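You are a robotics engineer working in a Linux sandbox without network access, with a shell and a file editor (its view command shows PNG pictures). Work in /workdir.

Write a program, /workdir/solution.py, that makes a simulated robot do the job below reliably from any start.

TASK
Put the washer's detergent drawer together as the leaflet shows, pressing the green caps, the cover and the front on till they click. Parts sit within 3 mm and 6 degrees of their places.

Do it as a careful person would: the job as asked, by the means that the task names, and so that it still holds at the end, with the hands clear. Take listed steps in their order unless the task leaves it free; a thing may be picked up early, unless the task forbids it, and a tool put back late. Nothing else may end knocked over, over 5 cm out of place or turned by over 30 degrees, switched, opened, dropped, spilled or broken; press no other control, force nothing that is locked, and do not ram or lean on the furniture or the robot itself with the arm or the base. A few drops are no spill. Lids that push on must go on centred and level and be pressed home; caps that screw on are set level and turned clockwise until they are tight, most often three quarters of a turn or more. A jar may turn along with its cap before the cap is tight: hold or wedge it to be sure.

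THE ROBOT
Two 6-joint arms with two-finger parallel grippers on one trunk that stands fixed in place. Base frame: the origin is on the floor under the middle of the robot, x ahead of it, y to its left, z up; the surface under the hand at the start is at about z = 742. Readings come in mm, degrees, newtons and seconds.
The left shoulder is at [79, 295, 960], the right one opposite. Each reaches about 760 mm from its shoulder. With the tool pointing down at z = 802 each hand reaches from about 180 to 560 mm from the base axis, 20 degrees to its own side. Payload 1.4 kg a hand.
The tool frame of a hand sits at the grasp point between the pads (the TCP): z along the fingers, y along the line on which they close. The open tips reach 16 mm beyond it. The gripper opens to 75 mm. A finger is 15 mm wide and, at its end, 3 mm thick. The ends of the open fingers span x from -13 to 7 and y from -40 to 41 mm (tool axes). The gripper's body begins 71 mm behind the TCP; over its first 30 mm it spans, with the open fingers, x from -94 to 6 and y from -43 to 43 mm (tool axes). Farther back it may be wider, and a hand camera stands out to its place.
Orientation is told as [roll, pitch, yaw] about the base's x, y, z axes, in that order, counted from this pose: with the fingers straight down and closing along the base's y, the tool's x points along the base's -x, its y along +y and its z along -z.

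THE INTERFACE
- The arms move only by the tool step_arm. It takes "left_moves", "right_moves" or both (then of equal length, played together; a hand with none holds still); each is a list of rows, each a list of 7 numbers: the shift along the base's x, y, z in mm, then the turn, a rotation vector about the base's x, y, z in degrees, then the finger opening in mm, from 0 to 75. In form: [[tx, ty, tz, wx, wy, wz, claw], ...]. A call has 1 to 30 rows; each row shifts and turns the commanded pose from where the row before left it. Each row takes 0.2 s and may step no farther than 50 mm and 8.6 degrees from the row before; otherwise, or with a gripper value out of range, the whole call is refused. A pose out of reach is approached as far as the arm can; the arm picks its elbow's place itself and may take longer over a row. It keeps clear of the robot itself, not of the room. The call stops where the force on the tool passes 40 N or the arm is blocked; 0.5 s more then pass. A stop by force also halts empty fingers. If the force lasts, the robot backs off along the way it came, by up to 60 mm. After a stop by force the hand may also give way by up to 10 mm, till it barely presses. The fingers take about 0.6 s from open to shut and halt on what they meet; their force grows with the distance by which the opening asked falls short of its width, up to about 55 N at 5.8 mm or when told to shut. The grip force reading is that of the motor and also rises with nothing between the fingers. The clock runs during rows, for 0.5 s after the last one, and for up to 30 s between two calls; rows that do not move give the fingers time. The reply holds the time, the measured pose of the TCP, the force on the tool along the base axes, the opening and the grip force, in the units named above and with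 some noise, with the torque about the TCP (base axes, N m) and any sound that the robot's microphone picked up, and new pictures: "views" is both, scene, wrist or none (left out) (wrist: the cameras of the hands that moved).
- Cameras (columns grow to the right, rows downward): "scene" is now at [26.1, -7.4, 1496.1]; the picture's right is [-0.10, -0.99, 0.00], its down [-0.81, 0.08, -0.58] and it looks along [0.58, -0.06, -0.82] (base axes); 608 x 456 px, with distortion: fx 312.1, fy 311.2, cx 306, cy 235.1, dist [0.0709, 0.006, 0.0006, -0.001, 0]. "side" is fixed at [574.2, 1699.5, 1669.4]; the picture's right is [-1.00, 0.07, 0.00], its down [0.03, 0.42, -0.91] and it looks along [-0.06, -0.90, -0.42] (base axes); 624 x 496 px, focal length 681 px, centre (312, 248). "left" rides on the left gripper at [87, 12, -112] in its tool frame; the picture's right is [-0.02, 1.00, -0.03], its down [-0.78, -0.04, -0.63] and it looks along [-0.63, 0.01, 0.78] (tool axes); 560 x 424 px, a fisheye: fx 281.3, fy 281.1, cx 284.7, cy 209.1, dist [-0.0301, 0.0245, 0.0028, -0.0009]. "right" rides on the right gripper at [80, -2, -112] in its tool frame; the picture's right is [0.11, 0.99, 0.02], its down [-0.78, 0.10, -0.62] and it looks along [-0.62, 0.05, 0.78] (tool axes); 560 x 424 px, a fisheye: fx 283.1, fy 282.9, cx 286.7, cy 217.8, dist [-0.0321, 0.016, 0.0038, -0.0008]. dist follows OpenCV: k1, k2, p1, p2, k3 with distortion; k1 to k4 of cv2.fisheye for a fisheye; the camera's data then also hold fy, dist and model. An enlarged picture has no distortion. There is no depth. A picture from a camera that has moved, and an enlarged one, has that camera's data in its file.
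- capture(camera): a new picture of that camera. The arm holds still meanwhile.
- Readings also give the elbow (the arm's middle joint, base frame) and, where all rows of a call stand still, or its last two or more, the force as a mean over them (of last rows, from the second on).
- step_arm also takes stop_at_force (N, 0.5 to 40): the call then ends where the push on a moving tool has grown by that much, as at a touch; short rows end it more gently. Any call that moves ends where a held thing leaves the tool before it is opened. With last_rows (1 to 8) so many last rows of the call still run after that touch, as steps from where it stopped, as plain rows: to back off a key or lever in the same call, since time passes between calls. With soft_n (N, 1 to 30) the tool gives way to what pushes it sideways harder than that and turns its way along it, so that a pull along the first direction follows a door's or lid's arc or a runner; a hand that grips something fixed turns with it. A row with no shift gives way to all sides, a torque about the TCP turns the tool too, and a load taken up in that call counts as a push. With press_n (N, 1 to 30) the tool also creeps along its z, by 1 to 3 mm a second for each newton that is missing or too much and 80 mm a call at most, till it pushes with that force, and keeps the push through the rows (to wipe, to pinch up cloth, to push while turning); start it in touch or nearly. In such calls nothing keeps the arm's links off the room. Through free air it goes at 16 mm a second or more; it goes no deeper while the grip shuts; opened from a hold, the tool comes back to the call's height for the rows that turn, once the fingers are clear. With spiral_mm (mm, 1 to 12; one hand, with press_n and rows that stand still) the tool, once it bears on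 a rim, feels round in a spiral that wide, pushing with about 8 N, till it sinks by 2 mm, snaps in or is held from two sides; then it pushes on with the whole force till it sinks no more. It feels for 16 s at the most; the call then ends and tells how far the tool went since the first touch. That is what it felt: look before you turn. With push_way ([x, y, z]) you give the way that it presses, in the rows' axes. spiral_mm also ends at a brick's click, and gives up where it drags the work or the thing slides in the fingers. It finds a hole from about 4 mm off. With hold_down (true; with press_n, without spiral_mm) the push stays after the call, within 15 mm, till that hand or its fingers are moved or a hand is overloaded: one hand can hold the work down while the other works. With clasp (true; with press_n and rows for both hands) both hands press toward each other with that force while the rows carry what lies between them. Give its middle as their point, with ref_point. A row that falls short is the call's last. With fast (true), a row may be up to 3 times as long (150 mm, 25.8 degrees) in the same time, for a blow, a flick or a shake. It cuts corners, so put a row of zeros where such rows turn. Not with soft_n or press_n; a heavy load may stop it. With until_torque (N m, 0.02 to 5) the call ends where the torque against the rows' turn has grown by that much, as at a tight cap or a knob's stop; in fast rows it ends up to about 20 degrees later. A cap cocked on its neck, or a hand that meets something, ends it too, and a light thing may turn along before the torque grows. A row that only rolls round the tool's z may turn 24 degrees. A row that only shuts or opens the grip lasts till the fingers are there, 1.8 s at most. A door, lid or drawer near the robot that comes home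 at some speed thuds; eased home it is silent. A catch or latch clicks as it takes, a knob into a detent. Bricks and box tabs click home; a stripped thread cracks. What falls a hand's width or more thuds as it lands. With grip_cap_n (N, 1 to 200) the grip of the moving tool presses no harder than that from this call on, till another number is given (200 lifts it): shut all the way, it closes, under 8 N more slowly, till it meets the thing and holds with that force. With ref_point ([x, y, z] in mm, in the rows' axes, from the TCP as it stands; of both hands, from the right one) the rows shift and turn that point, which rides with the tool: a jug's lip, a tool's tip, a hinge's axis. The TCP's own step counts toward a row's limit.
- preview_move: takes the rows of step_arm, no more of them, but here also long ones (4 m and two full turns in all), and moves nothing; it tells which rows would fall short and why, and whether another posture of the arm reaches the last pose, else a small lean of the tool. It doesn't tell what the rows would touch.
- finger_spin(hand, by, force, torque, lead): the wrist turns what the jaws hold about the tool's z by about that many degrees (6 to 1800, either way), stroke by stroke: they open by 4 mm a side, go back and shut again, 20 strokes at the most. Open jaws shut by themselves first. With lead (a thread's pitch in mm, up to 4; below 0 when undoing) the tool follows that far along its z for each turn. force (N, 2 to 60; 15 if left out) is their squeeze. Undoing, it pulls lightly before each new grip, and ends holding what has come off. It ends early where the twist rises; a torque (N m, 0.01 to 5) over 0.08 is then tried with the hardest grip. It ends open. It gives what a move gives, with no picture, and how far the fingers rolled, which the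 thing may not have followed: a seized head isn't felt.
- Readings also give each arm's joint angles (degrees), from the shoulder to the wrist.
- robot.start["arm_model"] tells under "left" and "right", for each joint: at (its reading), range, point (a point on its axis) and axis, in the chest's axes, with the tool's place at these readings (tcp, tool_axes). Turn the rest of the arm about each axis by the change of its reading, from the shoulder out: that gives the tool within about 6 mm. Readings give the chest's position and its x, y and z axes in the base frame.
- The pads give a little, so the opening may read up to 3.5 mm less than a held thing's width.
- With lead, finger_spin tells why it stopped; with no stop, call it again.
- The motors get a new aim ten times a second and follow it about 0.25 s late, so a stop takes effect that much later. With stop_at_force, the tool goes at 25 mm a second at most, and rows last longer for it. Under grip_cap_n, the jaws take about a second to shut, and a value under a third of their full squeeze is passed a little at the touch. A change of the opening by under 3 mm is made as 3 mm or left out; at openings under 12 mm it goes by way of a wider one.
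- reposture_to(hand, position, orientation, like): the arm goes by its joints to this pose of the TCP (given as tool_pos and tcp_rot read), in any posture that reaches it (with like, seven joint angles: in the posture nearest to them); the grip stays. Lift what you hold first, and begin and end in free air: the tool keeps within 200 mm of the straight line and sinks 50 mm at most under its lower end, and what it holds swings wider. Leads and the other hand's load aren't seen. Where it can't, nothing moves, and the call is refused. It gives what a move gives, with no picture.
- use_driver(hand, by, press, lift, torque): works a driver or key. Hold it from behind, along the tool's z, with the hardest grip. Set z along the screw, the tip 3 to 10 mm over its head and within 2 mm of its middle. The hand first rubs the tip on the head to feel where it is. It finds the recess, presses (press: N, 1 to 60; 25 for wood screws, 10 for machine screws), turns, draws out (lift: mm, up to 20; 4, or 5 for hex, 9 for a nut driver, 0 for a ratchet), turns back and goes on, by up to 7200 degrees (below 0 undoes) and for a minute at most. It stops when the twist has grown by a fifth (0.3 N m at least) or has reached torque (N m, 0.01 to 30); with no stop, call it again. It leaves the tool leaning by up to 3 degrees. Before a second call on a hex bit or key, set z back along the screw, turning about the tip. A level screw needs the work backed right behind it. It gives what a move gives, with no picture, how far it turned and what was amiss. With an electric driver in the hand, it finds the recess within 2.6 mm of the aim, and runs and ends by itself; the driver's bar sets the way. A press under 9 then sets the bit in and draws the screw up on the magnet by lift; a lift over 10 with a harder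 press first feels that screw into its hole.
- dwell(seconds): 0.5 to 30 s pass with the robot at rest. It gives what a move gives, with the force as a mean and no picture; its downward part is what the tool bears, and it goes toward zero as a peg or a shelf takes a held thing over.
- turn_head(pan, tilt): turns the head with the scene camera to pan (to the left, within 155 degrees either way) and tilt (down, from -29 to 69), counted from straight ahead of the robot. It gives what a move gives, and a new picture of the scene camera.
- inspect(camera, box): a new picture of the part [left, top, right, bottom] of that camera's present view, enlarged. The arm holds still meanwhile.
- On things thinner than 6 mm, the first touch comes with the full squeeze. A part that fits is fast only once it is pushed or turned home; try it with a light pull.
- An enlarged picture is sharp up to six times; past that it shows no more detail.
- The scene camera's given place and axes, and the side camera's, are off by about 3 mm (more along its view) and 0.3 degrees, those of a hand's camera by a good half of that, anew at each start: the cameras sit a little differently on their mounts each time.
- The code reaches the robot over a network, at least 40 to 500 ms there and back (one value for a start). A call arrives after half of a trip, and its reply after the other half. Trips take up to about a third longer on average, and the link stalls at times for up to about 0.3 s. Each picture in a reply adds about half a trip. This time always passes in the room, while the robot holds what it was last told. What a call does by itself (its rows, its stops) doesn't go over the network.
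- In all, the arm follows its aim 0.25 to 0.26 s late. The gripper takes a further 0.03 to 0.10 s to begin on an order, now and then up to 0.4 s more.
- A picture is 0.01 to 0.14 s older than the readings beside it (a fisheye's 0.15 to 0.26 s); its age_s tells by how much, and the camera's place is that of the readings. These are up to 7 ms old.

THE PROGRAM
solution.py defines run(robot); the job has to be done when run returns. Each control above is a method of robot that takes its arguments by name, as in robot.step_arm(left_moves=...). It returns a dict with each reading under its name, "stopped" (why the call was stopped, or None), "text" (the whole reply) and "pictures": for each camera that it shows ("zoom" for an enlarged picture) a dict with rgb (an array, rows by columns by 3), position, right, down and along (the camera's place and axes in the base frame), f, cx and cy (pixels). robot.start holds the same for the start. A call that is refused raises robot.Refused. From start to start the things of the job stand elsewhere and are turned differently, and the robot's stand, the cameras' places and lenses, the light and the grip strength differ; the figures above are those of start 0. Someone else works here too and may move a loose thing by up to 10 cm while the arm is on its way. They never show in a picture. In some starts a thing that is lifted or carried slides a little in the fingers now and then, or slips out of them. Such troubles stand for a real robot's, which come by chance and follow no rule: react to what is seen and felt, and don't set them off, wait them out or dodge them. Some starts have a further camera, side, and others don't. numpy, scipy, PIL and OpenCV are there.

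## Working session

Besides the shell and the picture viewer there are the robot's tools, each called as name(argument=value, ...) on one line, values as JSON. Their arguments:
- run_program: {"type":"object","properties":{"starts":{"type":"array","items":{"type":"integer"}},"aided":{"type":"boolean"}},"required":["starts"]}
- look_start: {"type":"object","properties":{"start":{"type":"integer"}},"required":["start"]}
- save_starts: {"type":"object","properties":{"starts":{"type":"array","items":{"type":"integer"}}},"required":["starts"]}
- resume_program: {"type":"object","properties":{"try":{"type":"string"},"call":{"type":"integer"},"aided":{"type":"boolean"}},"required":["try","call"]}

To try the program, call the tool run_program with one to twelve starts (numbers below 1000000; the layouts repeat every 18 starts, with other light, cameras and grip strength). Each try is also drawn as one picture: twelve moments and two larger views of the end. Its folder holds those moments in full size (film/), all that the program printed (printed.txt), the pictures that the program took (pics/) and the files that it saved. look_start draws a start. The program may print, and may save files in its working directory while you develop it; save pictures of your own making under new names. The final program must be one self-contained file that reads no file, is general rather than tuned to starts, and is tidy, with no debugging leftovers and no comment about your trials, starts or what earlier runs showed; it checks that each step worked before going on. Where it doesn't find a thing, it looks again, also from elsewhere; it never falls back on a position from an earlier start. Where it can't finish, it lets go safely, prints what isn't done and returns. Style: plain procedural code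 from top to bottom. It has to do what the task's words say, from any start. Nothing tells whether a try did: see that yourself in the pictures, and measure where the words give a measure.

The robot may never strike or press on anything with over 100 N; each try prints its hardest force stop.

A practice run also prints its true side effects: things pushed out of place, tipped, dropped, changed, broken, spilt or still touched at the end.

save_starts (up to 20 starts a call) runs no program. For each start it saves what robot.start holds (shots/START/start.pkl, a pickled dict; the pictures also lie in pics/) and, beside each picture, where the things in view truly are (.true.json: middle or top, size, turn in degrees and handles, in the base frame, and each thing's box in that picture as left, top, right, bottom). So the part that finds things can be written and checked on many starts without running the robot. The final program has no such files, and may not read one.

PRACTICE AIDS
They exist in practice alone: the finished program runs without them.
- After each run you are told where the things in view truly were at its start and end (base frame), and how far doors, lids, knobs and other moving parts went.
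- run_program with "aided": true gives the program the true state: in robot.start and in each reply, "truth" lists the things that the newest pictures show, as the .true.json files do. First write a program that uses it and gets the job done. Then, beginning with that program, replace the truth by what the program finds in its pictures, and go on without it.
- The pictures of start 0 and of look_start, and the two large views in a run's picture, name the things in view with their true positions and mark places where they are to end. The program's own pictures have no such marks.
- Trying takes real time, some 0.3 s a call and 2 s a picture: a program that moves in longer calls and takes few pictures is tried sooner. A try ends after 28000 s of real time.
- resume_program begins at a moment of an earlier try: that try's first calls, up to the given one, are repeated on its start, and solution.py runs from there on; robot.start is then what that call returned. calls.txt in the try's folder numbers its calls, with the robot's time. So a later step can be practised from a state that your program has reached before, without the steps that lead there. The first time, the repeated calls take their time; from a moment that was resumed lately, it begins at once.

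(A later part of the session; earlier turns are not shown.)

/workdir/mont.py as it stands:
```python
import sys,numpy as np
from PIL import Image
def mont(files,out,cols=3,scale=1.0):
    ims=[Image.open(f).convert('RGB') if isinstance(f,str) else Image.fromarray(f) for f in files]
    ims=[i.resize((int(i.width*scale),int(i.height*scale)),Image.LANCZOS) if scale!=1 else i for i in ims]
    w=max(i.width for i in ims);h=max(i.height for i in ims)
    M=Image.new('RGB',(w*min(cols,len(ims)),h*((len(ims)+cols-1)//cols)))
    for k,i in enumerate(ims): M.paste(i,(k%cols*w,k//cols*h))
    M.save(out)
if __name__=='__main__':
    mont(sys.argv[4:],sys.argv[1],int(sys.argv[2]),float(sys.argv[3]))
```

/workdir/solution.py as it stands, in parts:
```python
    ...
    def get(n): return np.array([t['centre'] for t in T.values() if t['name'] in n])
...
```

View /workdir/pics/a.png

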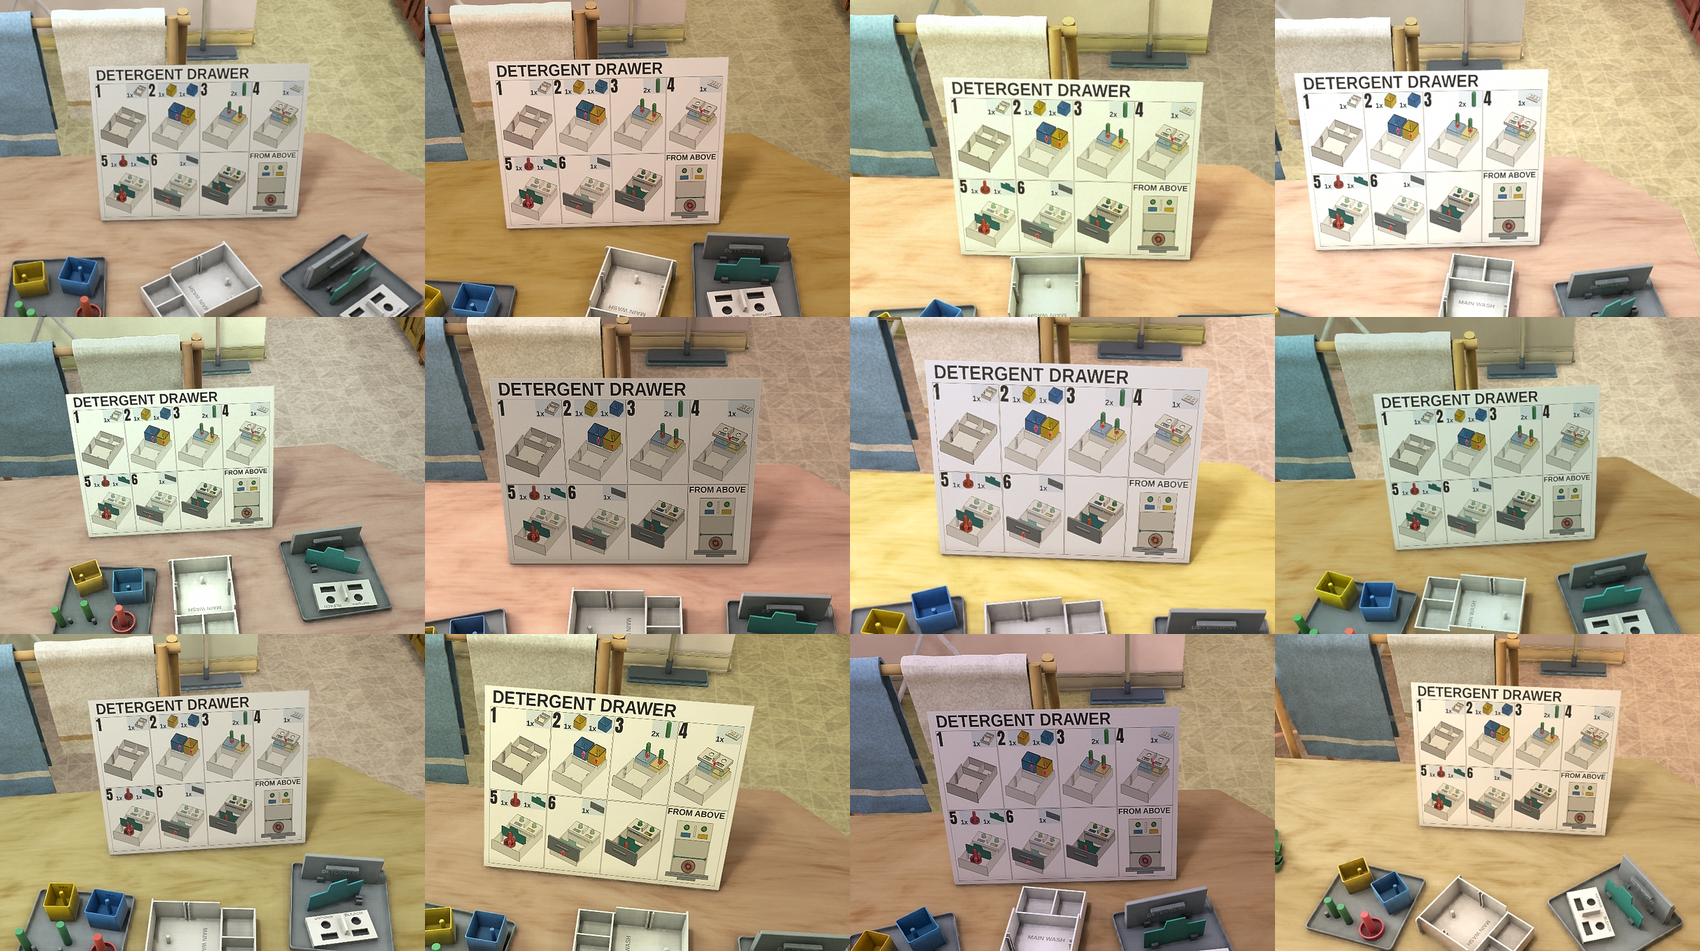

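View /workdir/pics/b.png

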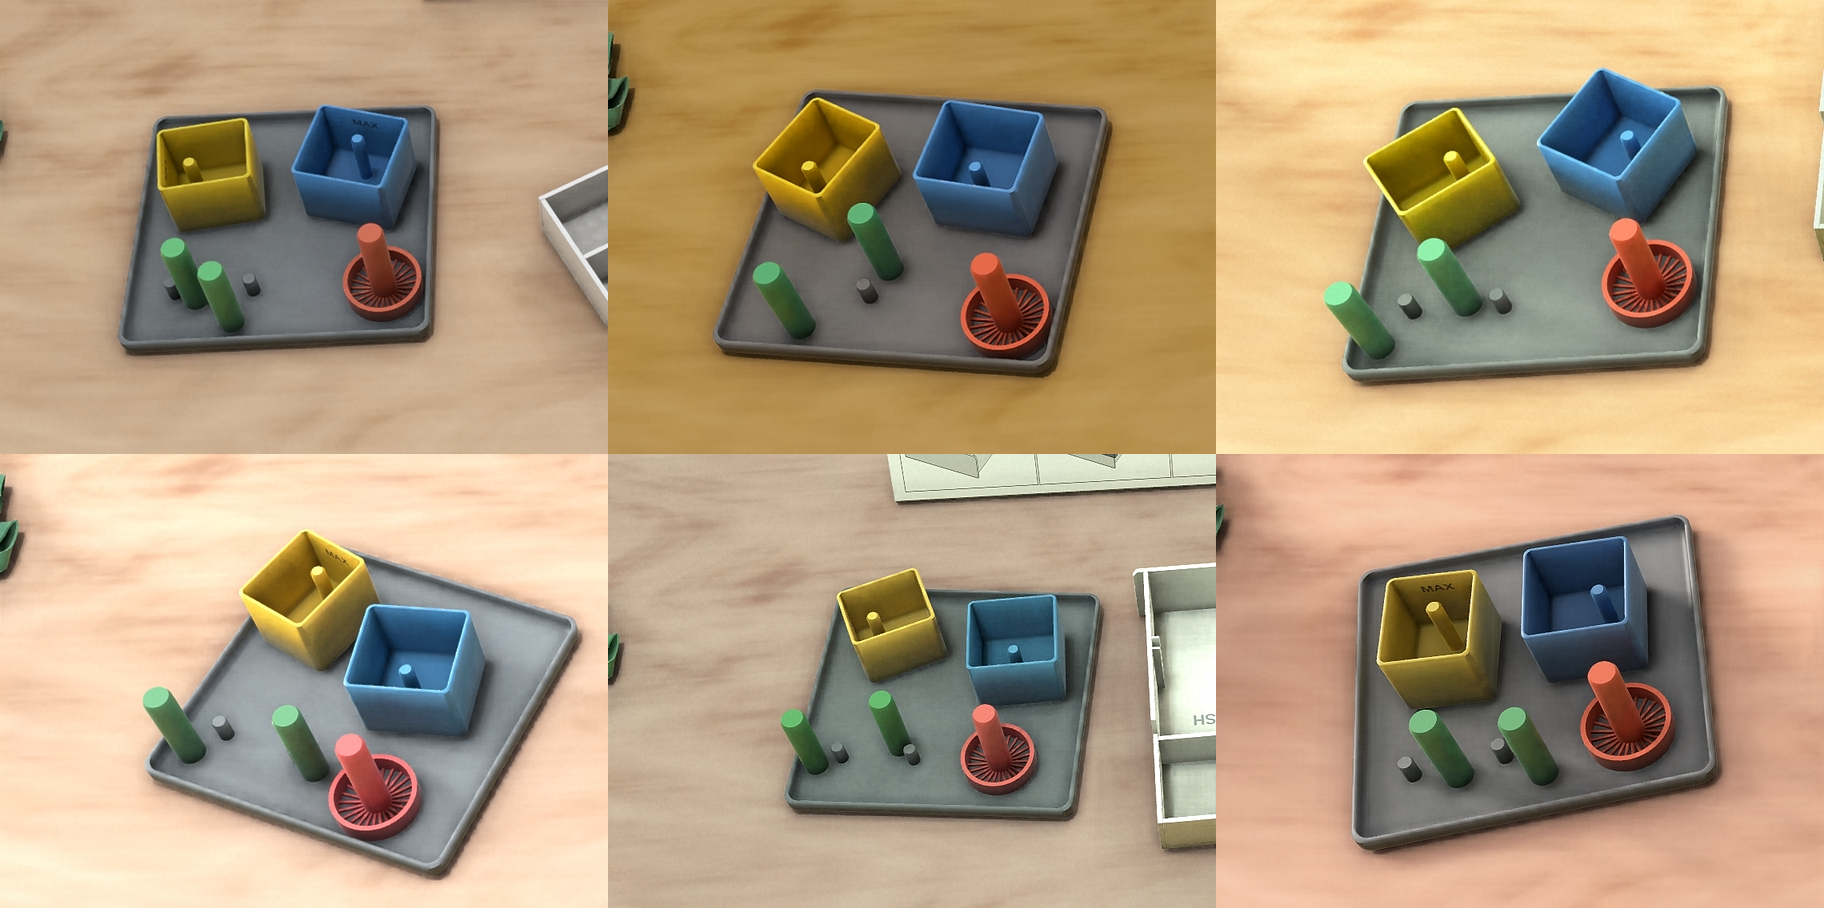

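```bash
mkdir -p /workdir/dev && cd /workdir
cat > dev/geo.py <<'EOF'
import numpy as np, cv2
from scipy.spatial.transform import Rotation
DOWN=np.diag([-1.,1.,-1.])
def rot(v): return cv2.Rodrigues(np.radians(np.asarray(v,float)))[0]
def rotvec(R): return np.degrees(Rotation.from_matrix(R).as_rotvec())
def pose(p=(0,0,0),R=None):
    T=np.eye(4); T[:3,3]=p
    if R is not None: T[:3,:3]=R
    return T
def inv(T): return pose(-T[:3,:3].T@T[:3,3],T[:3,:3].T)
def apply(T,P): return np.asarray(P,float)@T[:3,:3].T+T[:3,3]
def read_pose(r,h): return pose(r[h+'_tool_pos'],Rotation.from_euler('xyz',r[h+'_tcp_rot'],degrees=True).as_matrix()@DOWN)
def diff(A,B): return np.r_[A[:3,3]-B[:3,3],rotvec(A[:3,:3]@B[:3,:3].T)]
def nudge(T,d): return pose(T[:3,3]+d[:3],rot(d[3:6])@T[:3,:3])
def cam_pose(p):
    U,_,V=np.linalg.svd(np.array([p['right'],p['down'],p['along']],float).T)
    return pose(p['position'],U@V)
def pixels(p,q):
    q=np.atleast_2d(q); z=np.maximum(q[:,2],1e-3); x,y=q[:,0]/z,q[:,1]/z
    k=p.get('dist')
    if p.get('model')=='fisheye':
        r=np.hypot(x,y)+1e-12; t=np.arctan(r); g=t*(1+k[0]*t**2+k[1]*t**4+k[2]*t**6+k[3]*t**8)/r
        x,y=x*g,y*g
    elif k is not None:
        r=x*x+y*y; g=1+k[0]*r+k[1]*r*r+k[4]*r**3
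        x,y=x*g+2*k[2]*x*y+k[3]*(r+2*x*x),y*g+k[2]*(r+2*y*y)+2*k[3]*x*y
    return np.c_[p['f']*x+p['cx'],p.get('fy',p['f'])*y+p['cy']]
def fk(m,q):
    T=np.eye(4); ax=[];pt=[]
    for j,a in zip((0,1,3,4,5,6),q):
        w=np.array(m['axis'][j]); w/=np.linalg.norm(w); c=np.array(m['point'][j])+[0,0,960]
        ax.append(T[:3,:3]@w); pt.append(apply(T,c))
        R=rot(w*(a-m['at'][j])); T=T@pose(c-R@c,R)
    U,_,V=np.linalg.svd(np.array(m['tool_axes']).T)
    T=T@pose(np.array(m['tcp'])+[0,0,960],U@V)
    ax=np.array(ax);pt=np.array(pt)
    return T,np.r_[np.radians(np.cross(ax,T[:3,3]-pt)).T,ax.T]
def ik(m,T,q):
    q=np.array(q,float)
    for i in range(30):
        F,J=fk(m,q); e=diff(T,F)
        if np.abs(e).max()<1e-3: break
        d=np.linalg.solve(J.T@J+1e-4*np.eye(6),J.T@e); q+=d*min(1,20/np.abs(d).max())
    return q
EOF
cat > dev/e1.py <<'EOF'
import pickle
def run(robot):
    r=robot.start; log=[]
    cmd={h:read_pose(r,h) for h in('left','right')}
    def go(h,T,tag='',claw=75,n=None,still=0,**k):
        d=diff(T,cmd[h]); n=n or int(max(np.linalg.norm(d[:3])/35,np.linalg.norm(d[3:])/7))+1
        r=robot.step_arm(**{h+'_moves':[list(d/n)+[claw]]*n+[[0]*6+[claw]]*still},**k); cmd[h]=T
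        log.append(dict(tag=tag,h=h,cmd=T,r={a:b for a,b in r.items() if a!='pictures'}))
        return r
    def tool(p,yaw=0,lean=0,az=0): return pose(p,rot(-lean*np.array([-np.sin(np.radians(az)),np.cos(np.radians(az)),0]))@rot([0,0,yaw])@DOWN)
    def zoom(h,r,P,w):
        p=r['pictures'][h]; u,v=pixels(p,apply(inv(cam_pose(p)),P))[0]
        u=np.clip(u,w,560-w);v=np.clip(v,w*.757,424-w*.757)
        robot.inspect(camera=h,box=[int(u-w),int(v-w*.757),int(u+w),int(v+w*.757)])
    go('left',tool([230,480,960]))
    robot.turn_head(pan=0,tilt=55)
    T=tool([440,-80,850],35)
    go('right',T,'big')
    for i in range(3): go('right',T,'zero')
    for ax in range(3):
        for sg in (1,-1):
            for i in range(10):
                d=np.zeros(6); d[ax]=sg*1.0; T=nudge(T,d); r=go('right',T,f'ax{ax}',views='wrist' if i%3==0 else 'none')
    S=[538,-44,766]
    for p,yaw,lean in (([440,-80,850],35,0),([490,-100,860],90,8),([480,-10,860],-40,12),([420,-110,830],30,25),([400,-60,900],0,0),([500,-70,900],30,12)):
        r=go('right',tool(p,yaw,lean,30),'shell',still=2,views='both'); zoom('right',r,S,150)
    go('right',tool([450,-300,900]))
    for p,yaw,lean in (([450,-370,830],20,0),([520,-400,860],100,5),([540,-250,860],-60,10),([600,-240,870],-100,25),([620,-370,870],100,30)):
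        r=go('right',tool(p,yaw,lean,0),'panel',still=2,views='wrist')
        for P,w in (([503,-352,759],90),([553,-319,776],90),([597,-297,778],110)): zoom('right',r,P,w)
    go('right',tool([450,-300,900]))
    for p,yaw,lean in (([450,200,860],0,0),([530,250,850],-80,8),([530,170,850],70,8)):
        r=go('left',tool(p,yaw,lean,-10),'cups',still=2,views='wrist')
        for P,w in (([568,172,768],70),([562,258,768],70),([496,151,775],70),([480,250,773],70)): zoom('left',r,P,w)
    pickle.dump((robot.start['arm_model'],log),open('log.pkl','wb'))
EOF
cat dev/geo.py dev/e1.py > solution.py
```

```text
(no output)
```

run_program(starts=[0], aided=true)

```text
start 0: the program ran to its end; ended at 109 s after 115 calls; force stops 0; side effects: none; picture: runs/005_start0/film.png
truly, at the start (base frame, mm): detergent drawer shell middle [538.0, -44.0, 766.0], turned 30.0 degrees; softener cup middle [568.0, 172.0, 768.0], turned -103.0 degrees; bleach cup middle [562.0, 258.0, 768.0], turned 11.0 degrees; liquid gate middle [553.0, -319.0, 776.0], turned 126.0 degrees; powder sieve middle [496.0, 151.0, 775.0], turned 165.0 degrees; siphon cap middle [489.0, 261.0, 773.0], turned -180.0 degrees; siphon cap middle [474.0, 238.0, 773.0], turned 101.0 degrees; cup cover middle [503.0, -352.0, 759.0], turned 126.0 degrees; drawer front middle [597.0, -297.0, 778.0], turned -54.0 degrees; grey cup tray middle [542.0, 215.0, 751.0], turned -87.0 degrees; grey panel tray middle [558.0, -322.0, 750.0], turned -53.0 degrees; green t-shirt middle [577.0, 506.0, 777.0], its own corners (two of the hem, then the upper outer ends) [[497.0, 507.0, 745.0], [572.0, 529.0, 743.0], [599.0, 408.0, 743.0], [514.0, 576.0, 745.0]], the middle of its top edge [672.0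, 458.0, 744.0], 17% lying open
truly, at the end (base frame, mm): detergent drawer shell middle [544.0, 11.0, 766.0], turned 31.0 degrees; softener cup middle [568.0, 172.0, 768.0], turned -103.0 degrees; bleach cup middle [562.0, 258.0, 768.0], turned 11.0 degrees; liquid gate middle [553.0, -319.0, 776.0], turned 126.0 degrees; powder sieve middle [496.0, 151.0, 775.0], turned 165.0 degrees; siphon cap middle [489.0, 261.0, 773.0], turned -180.0 degrees; siphon cap middle [474.0, 238.0, 773.0], turned 101.0 degrees; cup cover middle [503.0, -352.0, 759.0], turned 126.0 degrees; drawer front middle [597.0, -297.0, 778.0], turned -54.0 degrees; grey cup tray middle [542.0, 215.0, 751.0], turned -87.0 degrees; grey panel tray middle [558.0, -322.0, 750.0], turned -53.0 degrees; detergent drawer leaflet middle [826.0, -47.0, 868.0], turned -88.0 degrees; green t-shirt middle [577.0, 506.0, 777.0], its own corners (two of the hem, then the upper outer ends) [[497.0, 507.0, 745.0], [572.0, 529.0, 743.0], [599.0, 408.0, 743.0], [514.0, 576.0, 745.0]], the middle of its top edge [672.0, 458.0, 744.0], 17% lying open; carousel arm middle [518.0, 483.0, 578.0], turned -88.0 degrees; carousel arm middle [487.0, 482.0, 578.0], turned -88.0 degrees; carousel arm middle [549.0, 484.0, 578.0], turned -88.0 degrees
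```

```bash
cd /workdir && python3 -c "
import sys;sys.path.insert(0,'dev')
from geo import *
import pickle
np.set_printoptions(precision=2,suppress=True,linewidth=200)
m,log=pickle.load(open('runs/005_start0/log.pkl','rb'))
for i,l in enumerate(log):
    h=l['h'];r=l['r'];T=read_pose(r,h);q=np.delete(r[h+'_joint angles'],2)
    if 5<i<65 and i%2: continue
    print(l['tag'],l['cmd'][:3,3],diff(T,l['cmd']).round(1),ik(m[h],T,q)-ik(m[h],l['cmd'],q),r[h+'_wrist_force'],r['stopped'] or '')
"
```

```text
 [230. 480. 960.] [-2.6 -1.6 -0.6  0.4  0.4  0.1] [ 0.23 -0.58  0.8  -0.17  0.56  0.33] [-3.8, -4.3, -3.6] 
big [440. -80. 850.] [-1.   0.7  1.8  0.  -0.2 -0. ] [ 0.16 -0.5   0.48 -0.18  0.08  0.16] [-10.3, -5.5, -0.3] 
zero [440. -80. 850.] [-0.5  0.9  2.2  0.1 -0.4 -0. ] [ 0.15 -0.62  0.56 -0.35  0.07  0.15] [-2.4, -1.6, 0.3] 
zero [440. -80. 850.] [-0.5  0.9  2.2  0.1 -0.4 -0. ] [ 0.15 -0.62  0.56 -0.35  0.07  0.15] [-2.8, -0.7, -0.7] 
zero [440. -80. 850.] [-0.5  0.9  2.2  0.1 -0.4 -0. ] [ 0.15 -0.62  0.56 -0.35  0.07  0.15] [-1.8, -2.0, -0.9] 
ax0 [441. -80. 850.] [-0.8  0.9  1.5  0.1 -0.4 -0. ] [ 0.16 -0.68  0.84 -0.57  0.07  0.16] [-2.9, -1.8, 0.0] 
ax0 [442. -80. 850.] [-0.1  1.6  2.4  0.1 -0.5 -0. ] [ 0.22 -0.55  0.39 -0.35  0.16  0.22] [2.1, 1.6, 1.4] 
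ax0 [444. -80. 850.] [-1.2  1.5  1.8  0.1 -0.3 -0. ] [ 0.25 -0.58  0.61 -0.34  0.08  0.25] [-3.9, -1.5, -0.6] 
ax0 [446. -80. 850.] [-0.6  1.4  2.1  0.1 -0.4 -0. ] [ 0.2  -0.58  0.53 -0.36  0.07  0.2 ] [-4.0, -0.8, 0.5] 
ax0 [448. -80. 850.] [-0.5  1.   1.8  0.1 -0.3 -0. ] [ 0.16 -0.47  0.42 -0.26  0.07  0.16] [-12.4, -5.9, -2.1] 
ax0 [450. -80. 850.] [-1.1  2.   2.3  0.1 -0.4 -0. ] [ 0.32 -0.66  0.64 -0.4   0.17  0.32] [-3.3, -1.2, -0.1] 
ax0 [448. -80. 850.] [ 0.1  1.4  0.7  0.  -0.2 -0. ] [ 0.16 -0.05 -0.1  -0.06  0.08  0.16] [2.3, 0.9, 0.6] 
ax0 [446. -80. 850.] [-1.1  0.2 -1.9 -0.3  0.3  0.1] [ 0.14  0.33 -0.11  0.17  0.13  0.04] [4.6, 3.6, 1.6] 
ax0 [444. -80. 850.] [-1.3  1.  -2.5 -0.3  0.3  0.3] [ 0.25  0.42 -0.14  0.11  0.13 -0.05] [8.8, 4.9, -0.4] 
ax0 [442. -80. 850.] [-0.3 -0.2 -2.1 -0.3  0.3  0.2] [ 0.06  0.49 -0.36  0.26  0.13 -0.14] [3.5, 1.2, -0.2] 
ax0 [440. -80. 850.] [ 0.1 -0.7 -1.8 -0.3  0.3  0.2] [-0.01  0.51 -0.45  0.34  0.13 -0.21] [3.3, 1.8, 0.2] 
ax1 [440. -78. 850.] [ 0.1 -2.3 -2.5 -0.3  0.3  0.1] [-0.19  0.27  0.14 -0.02  0.13 -0.29] [-1.1, -1.0, -1.2] 
ax1 [440. -76. 850.] [ 0.5 -1.6 -1.  -0.1 -0.1  0.1] [-0.15 -0.11  0.43 -0.33  0.1  -0.25] [-1.8, -1.9, -0.5] 
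ax1 [440. -74. 850.] [ 0.8 -1.5  0.8  0.  -0.2 -0.1] [-0.18 -0.34  0.42 -0.28  0.09 -0.08] [-11.9, -6.3, -0.8] 
ax1 [440. -72. 850.] [ 1.3 -0.1  1.3  0.1 -0.4 -0. ] [-0.06 -0.26  0.12 -0.26  0.07 -0.06] [-3.7, -2.0, -0.6] 
ax1 [440. -70. 850.] [ 0.6 -0.9  2.5  0.1 -0.3 -0. ] [-0.1  -0.49  0.3  -0.11  0.08 -0.1 ] [-7.1, -4.2, -0.6] 
ax1 [440. -72. 850.] [ 0.5 -1.4  0.3 -0.1  0.  -0.2] [-0.15  0.03 -0.1   0.17  0.11  0.05] [-7.0, -3.1, -0.3] 
ax1 [440. -74. 850.] [-0.7  1.8 -0.1 -0.1  0.   0.1] [ 0.27  0.24 -0.41  0.26  0.11  0.17] [11.0, 5.6, 0.3] 
ax1 [440. -76. 850.] [-1.6  0.7 -2.2 -0.3  0.3  0. ] [0.21 0.29 0.04 0.07 0.13 0.21] [2.7, 2.3, 0.6] 
ax1 [440. -78. 850.] [-1.1  0.8 -2.  -0.3  0.3  0. ] [ 0.19  0.44 -0.28  0.23  0.13  0.19] [2.6, 2.5, 0.1] 
ax1 [440. -80. 850.] [-0.7  1.4 -2.8 -0.3  0.3  0. ] [ 0.23  0.67 -0.52  0.25  0.13  0.23] [2.2, 1.3, -0.1] 
ax2 [440. -80. 852.] [-1.3  0.7 -2.5 -0.3  0.2  0. ] [ 0.19  0.24  0.18 -0.13  0.12  0.19] [2.9, 2.2, -0.2] 
ax2 [440. -80. 854.] [-1.2  1.  -2.8 -0.3  0.3  0. ] [ 0.22  0.46 -0.13  0.07  0.13  0.22] [-0.9, -0.9, -1.0] 
ax2 [440. -80. 856.] [-0.6  1.4 -2.9 -0.2  0.1  0. ] [ 0.22  0.41 -0.07 -0.15  0.11  0.22] [-1.1, -0.1, -0.5] 
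ax2 [440. -80. 858.] [-1.4  0.7 -4.5 -0.3  0.3  0. ] [ 0.2   0.39  0.37 -0.37  0.13  0.2 ] [0.7, 0.7, -0.5] 
ax2 [440. -80. 860.] [-0.9  1.1 -4.2 -0.3  0.2  0. ] [ 0.21  0.44  0.19 -0.34  0.12  0.21] [0.2, 0.9, -0.2] 
ax2 [440. -80. 858.] [-0.9  1.2 -2.6 -0.3  0.2  0. ] [ 0.22  0.42 -0.13  0.    0.12  0.22] [2.6, 2.4, 0.4] 
ax2 [440. -80. 856.] [-1.7  0.8 -2.5 -0.3  0.3  0. ] [ 0.23  0.27  0.14 -0.02  0.13  0.23] [3.1, 2.1, 1.0] 
ax2 [440. -80. 854.] [-1.4  0.9 -1.7 -0.3  0.2  0. ] [0.22 0.21 0.05 0.03 0.12 0.22] [2.7, 1.6, 0.2] 
ax2 [440. -80. 852.] [-0.7  1.3 -0.1 -0.1  0.   0. ] [ 0.21  0.15 -0.23  0.18  0.11  0.21] [1.8, 1.6, 0.9] 
ax2 [440. -80. 850.] [-1.1  0.7 -0.8 -0.2  0.1  0. ] [0.18 0.1  0.03 0.06 0.11 0.18] [3.0, 1.9, 0.4] 
shell [440. -80. 850.] [-1.2  0.6 -0.9 -0.2  0.1  0. ] [0.17 0.06 0.13 0.   0.11 0.17] [1.5, 0.6, -0.1] 
shell [ 490. -100.  860.] [-2.2 -0.2 -2.2 -0.5  0.4 -0. ] [0.19 0.27 0.04 0.32 0.24 0.17] [-1.4, 0.3, -0.5] 
shell [480. -10. 860.] [ 0.1 -2.2 -3.7 -0.2  0.5  0.2] [-0.27  0.55 -0.22  0.23 -0.18 -0.41] [2.3, 2.4, 0.5] 
shell [ 420. -110.  830.] [-0.3 -0.4 -1.7 -0.4  0.3 -0.1] [ 0.06  0.43 -0.34  0.4   0.25  0.05] [-4.5, -2.5, -1.1] 
shell [400. -60. 900.] [ 1.5 -3.   1.8 -0.2 -0.3 -0. ] [-0.3  -0.29  0.04  0.1   0.33 -0.3 ] [-10.1, -5.2, -2.8] 
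shell [500. -70. 900.] [-0.6 -0.9  3.2 -0.1 -0.2 -0.1] [ 0.   -0.46  0.14  0.21  0.22  0.1 ] [0.0, -0.3, -0.1] 
 [ 450. -300.  900.] [ 0.7  0.  -3.6  0.1  0.2  0.2] [-0.02  0.5   0.03 -0.33 -0.1  -0.22] [-7.3, -1.5, -1.0] 
panel [ 450. -370.  830.] [-1.7  1.5  2.9 -0.1 -0.1 -0. ] [ 0.19 -0.77  0.63  0.01  0.04  0.19] [2.6, 0.5, 0.7] 
panel [ 520. -400.  860.] [-1.6 -0.3 -3.4  0.   0.3  0. ] [-0.06  0.15  0.5  -0.32  0.03 -0.09] [0.0, 0.4, -0.7] 
panel [ 540. -250.  860.] [ 0.  -2.9 -2.5  0.1  0.4  0.2] [-0.39  0.55 -0.41  0.24 -0.2  -0.52] [3.3, -0.6, 0.8] 
panel [ 600. -240.  870.] [-1.2 -3.3 -3.2  0.1  0.7  0.1] [-0.46  0.42 -0.24  0.46 -0.35 -0.49] [1.1, 0.4, 0.1] 
panel [ 620. -370.  870.] [-17.8 112.3  -3.4 -65.3   1.2 126.7] [   3.38   -2.48    3.94    3.68    0.91 -139.59] [-5.2, 1.0, 0.0] 
 [ 450. -300.  900.] [ 152.    41.5  -32.4   26.   -14.7 -115.3] [  0.04   0.85  13.53 -39.32  -0.75 117.64] [4.3, -0.4, -0.4] 
cups [450. 200. 860.] [ 0.5 -1.3  0.  -0.5 -0.4 -0.1] [ 0.01 -0.34  0.51 -0.68 -0.4  -0.09] [-3.8, 0.4, -0.3] 
cups [530. 250. 850.] [-0.9 -0.8 -3.5  0.2  0.5  0.1] [ 0.14  0.53 -0.13  0.09  0.09  0.19] [3.5, -1.2, -0.7] 
cups [530. 170. 850.] [-0.7  2.7 -3.6  0.2  0.5 -0.1] [-0.27  0.51 -0.15  0.21  0.06 -0.36] [4.1, -0.6, 0.0] 
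```

```bash
cd /workdir && ls runs/005_start0/pics/*.png | xargs -n1 basename | tr '\n' ' '; python3 mont.py pics/a.png 4 0.8 $(ls runs/005_start0/pics/*.png | awk -F/ '$4>="067" && $4<"075"')
```

```text
000_left.png 000_right.png 000_scene.png 000_side.png 002_scene.png 007_right.png 011_right.png 014_right.png 018_right.png 019_right.png 022_right.png 026_right.png 029_right.png 030_right.png 034_right.png 037_right.png 041_right.png 042_right.png 045_right.png 049_right.png 052_right.png 053_right.png 057_right.png 060_right.png 064_right.png 065_right.png 068_right.png 072_right.png 075_right.png 076_right.png 076_scene.png 077_zoom.png 078_right.png 078_scene.png 079_zoom.png 080_right.png 080_scene.png 081_zoom.png 082_right.png 082_scene.png 083_zoom.png 084_right.png 084_scene.png 085_zoom.png 086_right.png 086_scene.png 087_zoom.png 089_right.png 090_zoom.png 091_zoom.png 092_zoom.png 093_right.png 095_zoom.png 096_zoom.png 097_zoom.png 098_right.png 100_zoom.png 101_zoom.png 102_zoom.png 103_right.png 104_zoom.png 105_zoom.png 106_zoom.png 107_right.png 108_zoom.png 109_zoom.png 111_zoom.png 113_left.png 114_zoom.png 115_zoom.png 116_zoom.png 117_zoom.png 118_left.png 120_zoom.png 121_zoom.png 122_zoom.png 123_zoom.png 124_left.png 126_zoom.png 127_zoom.png 128_zoom.png 129_zoom.png 
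```

View /workdir/pics/a.png

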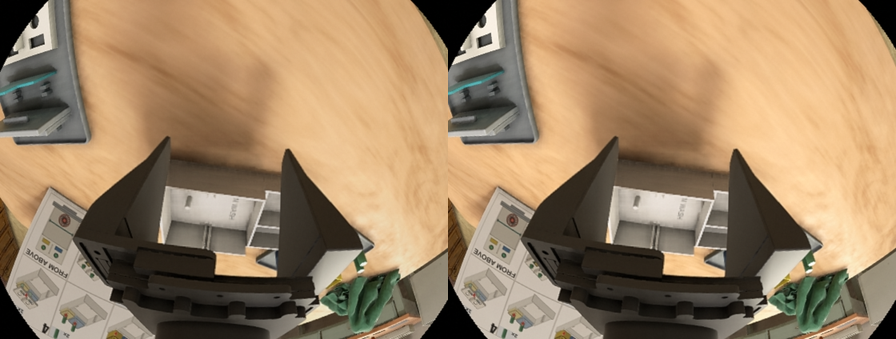

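```bash
cd /workdir/runs/005_start0/pics && python3 /workdir/mont.py /workdir/pics/a.png 4 0.8 002_scene.png 007_right.png 076_scene.png 078_scene.png 078_right.png 079_zoom.png 080_scene.png 086_right.png 089_right.png 093_right.png 098_right.png 103_right.png
```

```text
(no output)
```

View /workdir/pics/a.png

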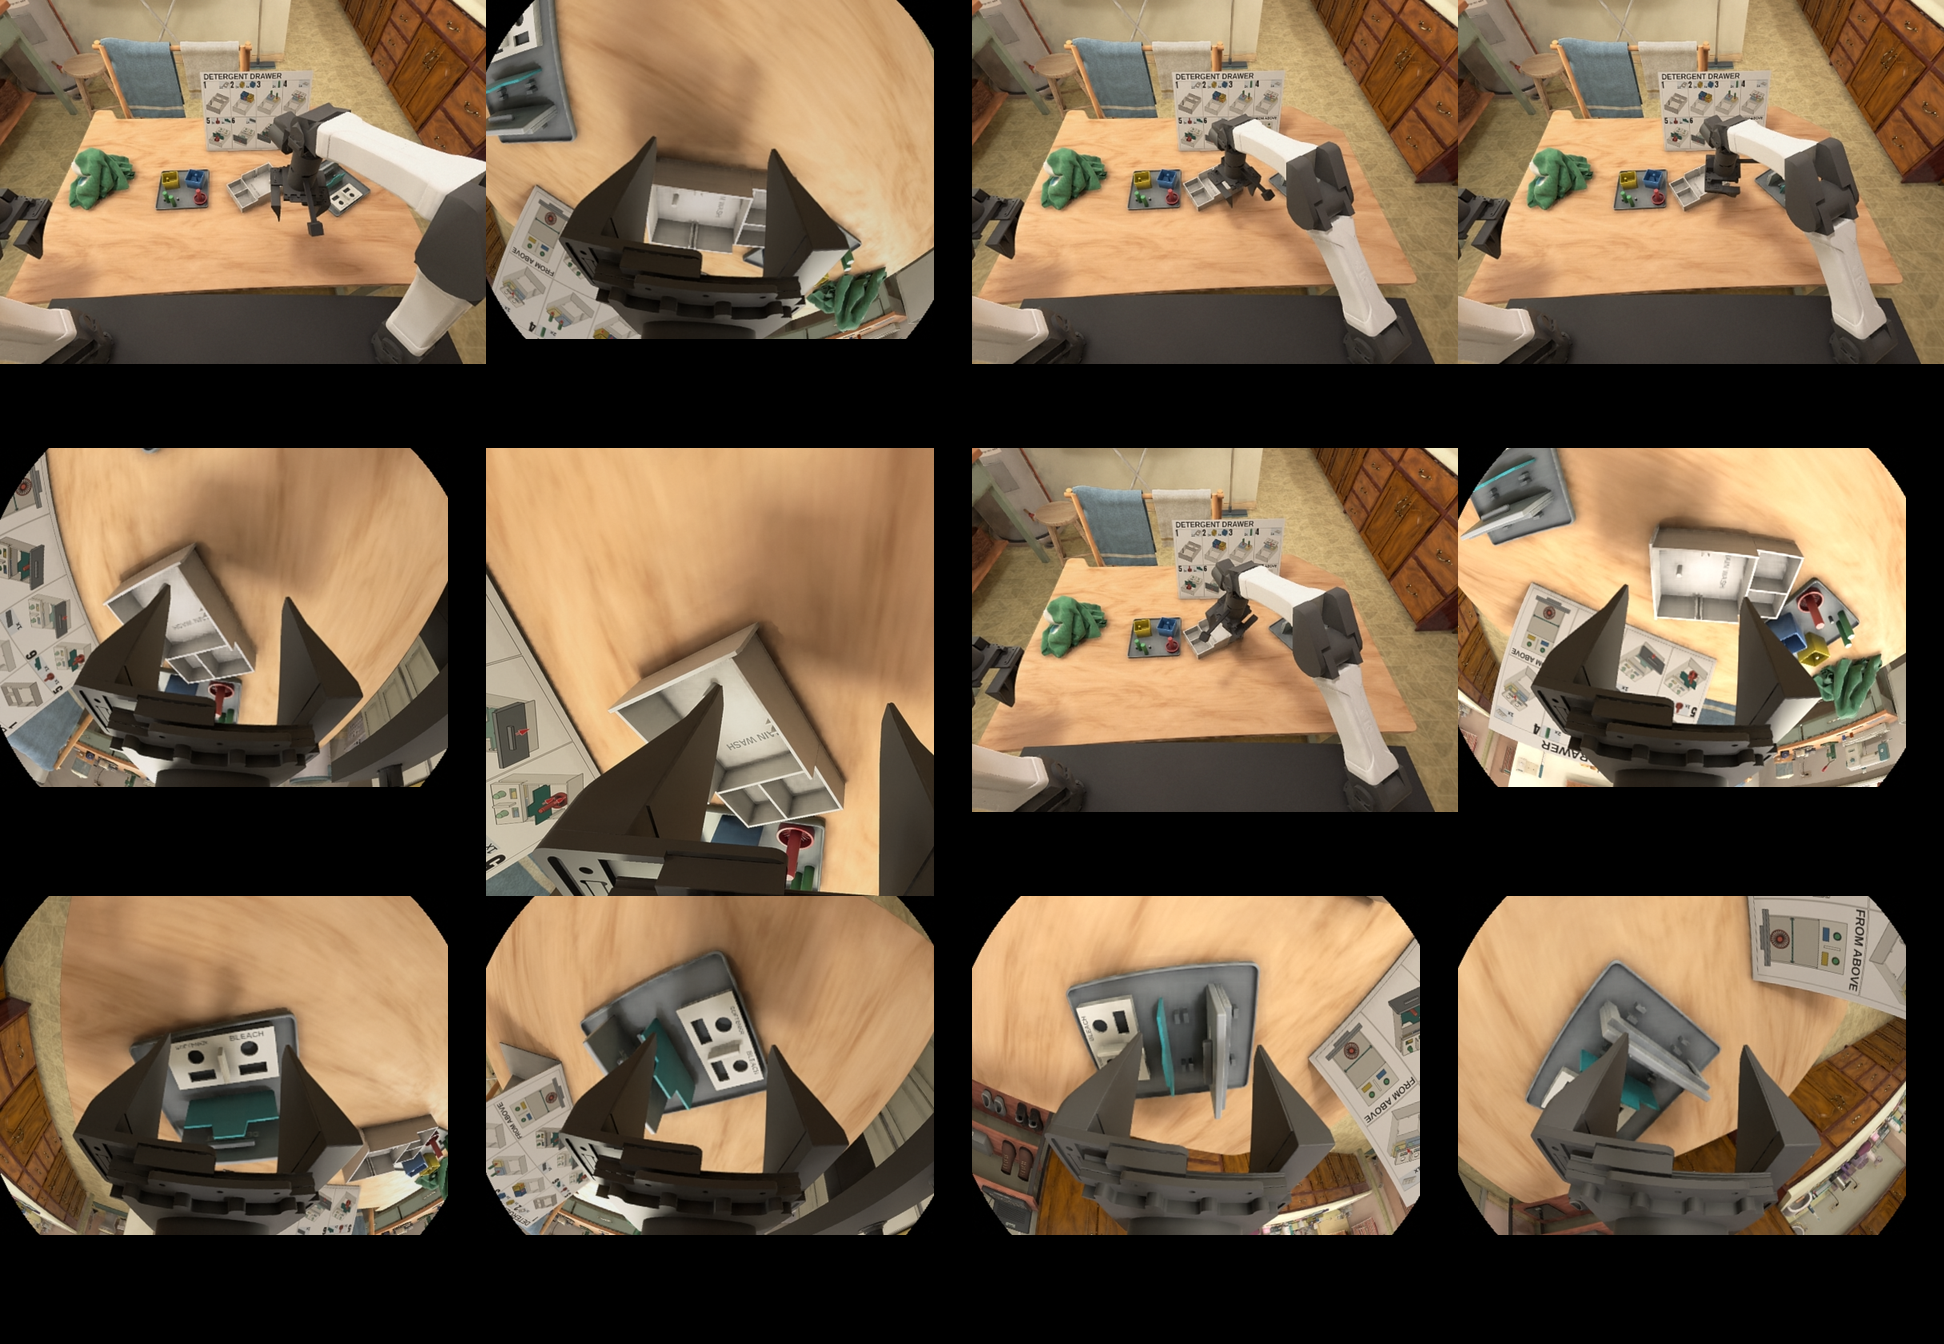

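```bash
cd /workdir/runs/005_start0/pics && python3 /workdir/mont.py /workdir/pics/a.png 3 1.0 090_zoom.png 101_zoom.png 102_zoom.png 106_zoom.png 120_zoom.png 122_zoom.png 126_zoom.png 127_zoom.png 117_zoom.png; python3 -c "
import glob,json
from PIL import Image
for f in sorted(glob.glob('*zoom.png'))[::4]: print(f,Image.open(f).size,json.load(open(f[:-3]+'json')))"
```

```text
077_zoom.png (560, 560) {'position': [374.7, -125.9, 960.8], 'right': [-0.6579, 0.7526, -0.0257], 'down': [0.5828, 0.5305, 0.6157], 'along': [0.477, 0.39, -0.7876], 'f': 412.7, 'cx': 380.7, 'cy': 236.1, 'age_s': 0.166}
085_zoom.png (560, 560) {'position': [321.1, -63.6, 1012.1], 'right': [-0.1077, 0.9938, -0.0291], 'down': [0.7767, 0.1024, 0.6215], 'along': [0.6205, 0.0443, -0.7829], 'f': 432.4, 'cx': 272.0, 'cy': 249.8, 'age_s': 0.173}
092_zoom.png (560, 560) {'position': [373.6, -397.1, 944.2], 'right': [-0.4408, 0.8973, -0.0253], 'down': [0.698, 0.3604, 0.6188], 'along': [0.5645, 0.2551, -0.7851], 'f': 583.4, 'cx': 293.4, 'cy': 60.9, 'age_s': 0.161}
100_zoom.png (560, 560) {'position': [480.8, -184.4, 960.4], 'right': [0.7989, 0.5908, 0.1123], 'down': [0.3661, -0.6259, 0.6887], 'along': [0.4771, -0.5091, -0.7164], 'f': 648.6, 'cx': 616.8, 'cy': 369.4, 'age_s': 0.178}
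105_zoom.png (560, 560) {'position': [564.5, -164.7, 973.5], 'right': [0.9187, -0.0661, 0.3893], 'down': [-0.2885, -0.7856, 0.5473], 'along': [0.2697, -0.6151, -0.7409], 'f': 720.3, 'cx': 556.5, 'cy': 220.8, 'age_s': 0.158}
111_zoom.png (560, 560) {'position': [587.4, -187.6, 983.5], 'right': [0.8574, -0.3633, 0.3645], 'down': [-0.5022, -0.7451, 0.4387], 'along': [0.1123, -0.5592, -0.8214], 'f': 633.7, 'cx': 375.3, 'cy': 327.7, 'age_s': 0.18}
117_zoom.png (560, 560) {'position': [364.0, 213.6, 971.9], 'right': [0.0241, 0.9995, 0.0166], 'down': [0.7733, -0.0293, 0.6333], 'along': [0.6336, -0.0024, -0.7737], 'f': 1019.0, 'cx': 101.5, 'cy': 467.2, 'age_s': 0.186}
123_zoom.png (560, 560) {'position': [513.1, 338.4, 956.3], 'right': [0.9765, 0.1538, 0.1512], 'down': [0.0185, -0.7583, 0.6516], 'along': [0.2149, -0.6335, -0.7433], 'f': 840.2, 'cx': 661.2, 'cy': 557.1, 'age_s': 0.175}
129_zoom.png (560, 560) {'position': [473.0, 99.1, 954.4], 'right': [-0.9258, 0.3646, -0.0994], 'down': [0.2191, 0.7322, 0.6449], 'along': [0.3079, 0.5753, -0.7578], 'f': 983.5, 'cx': -32.9, 'cy': 304.6, 'age_s': 0.157}
```

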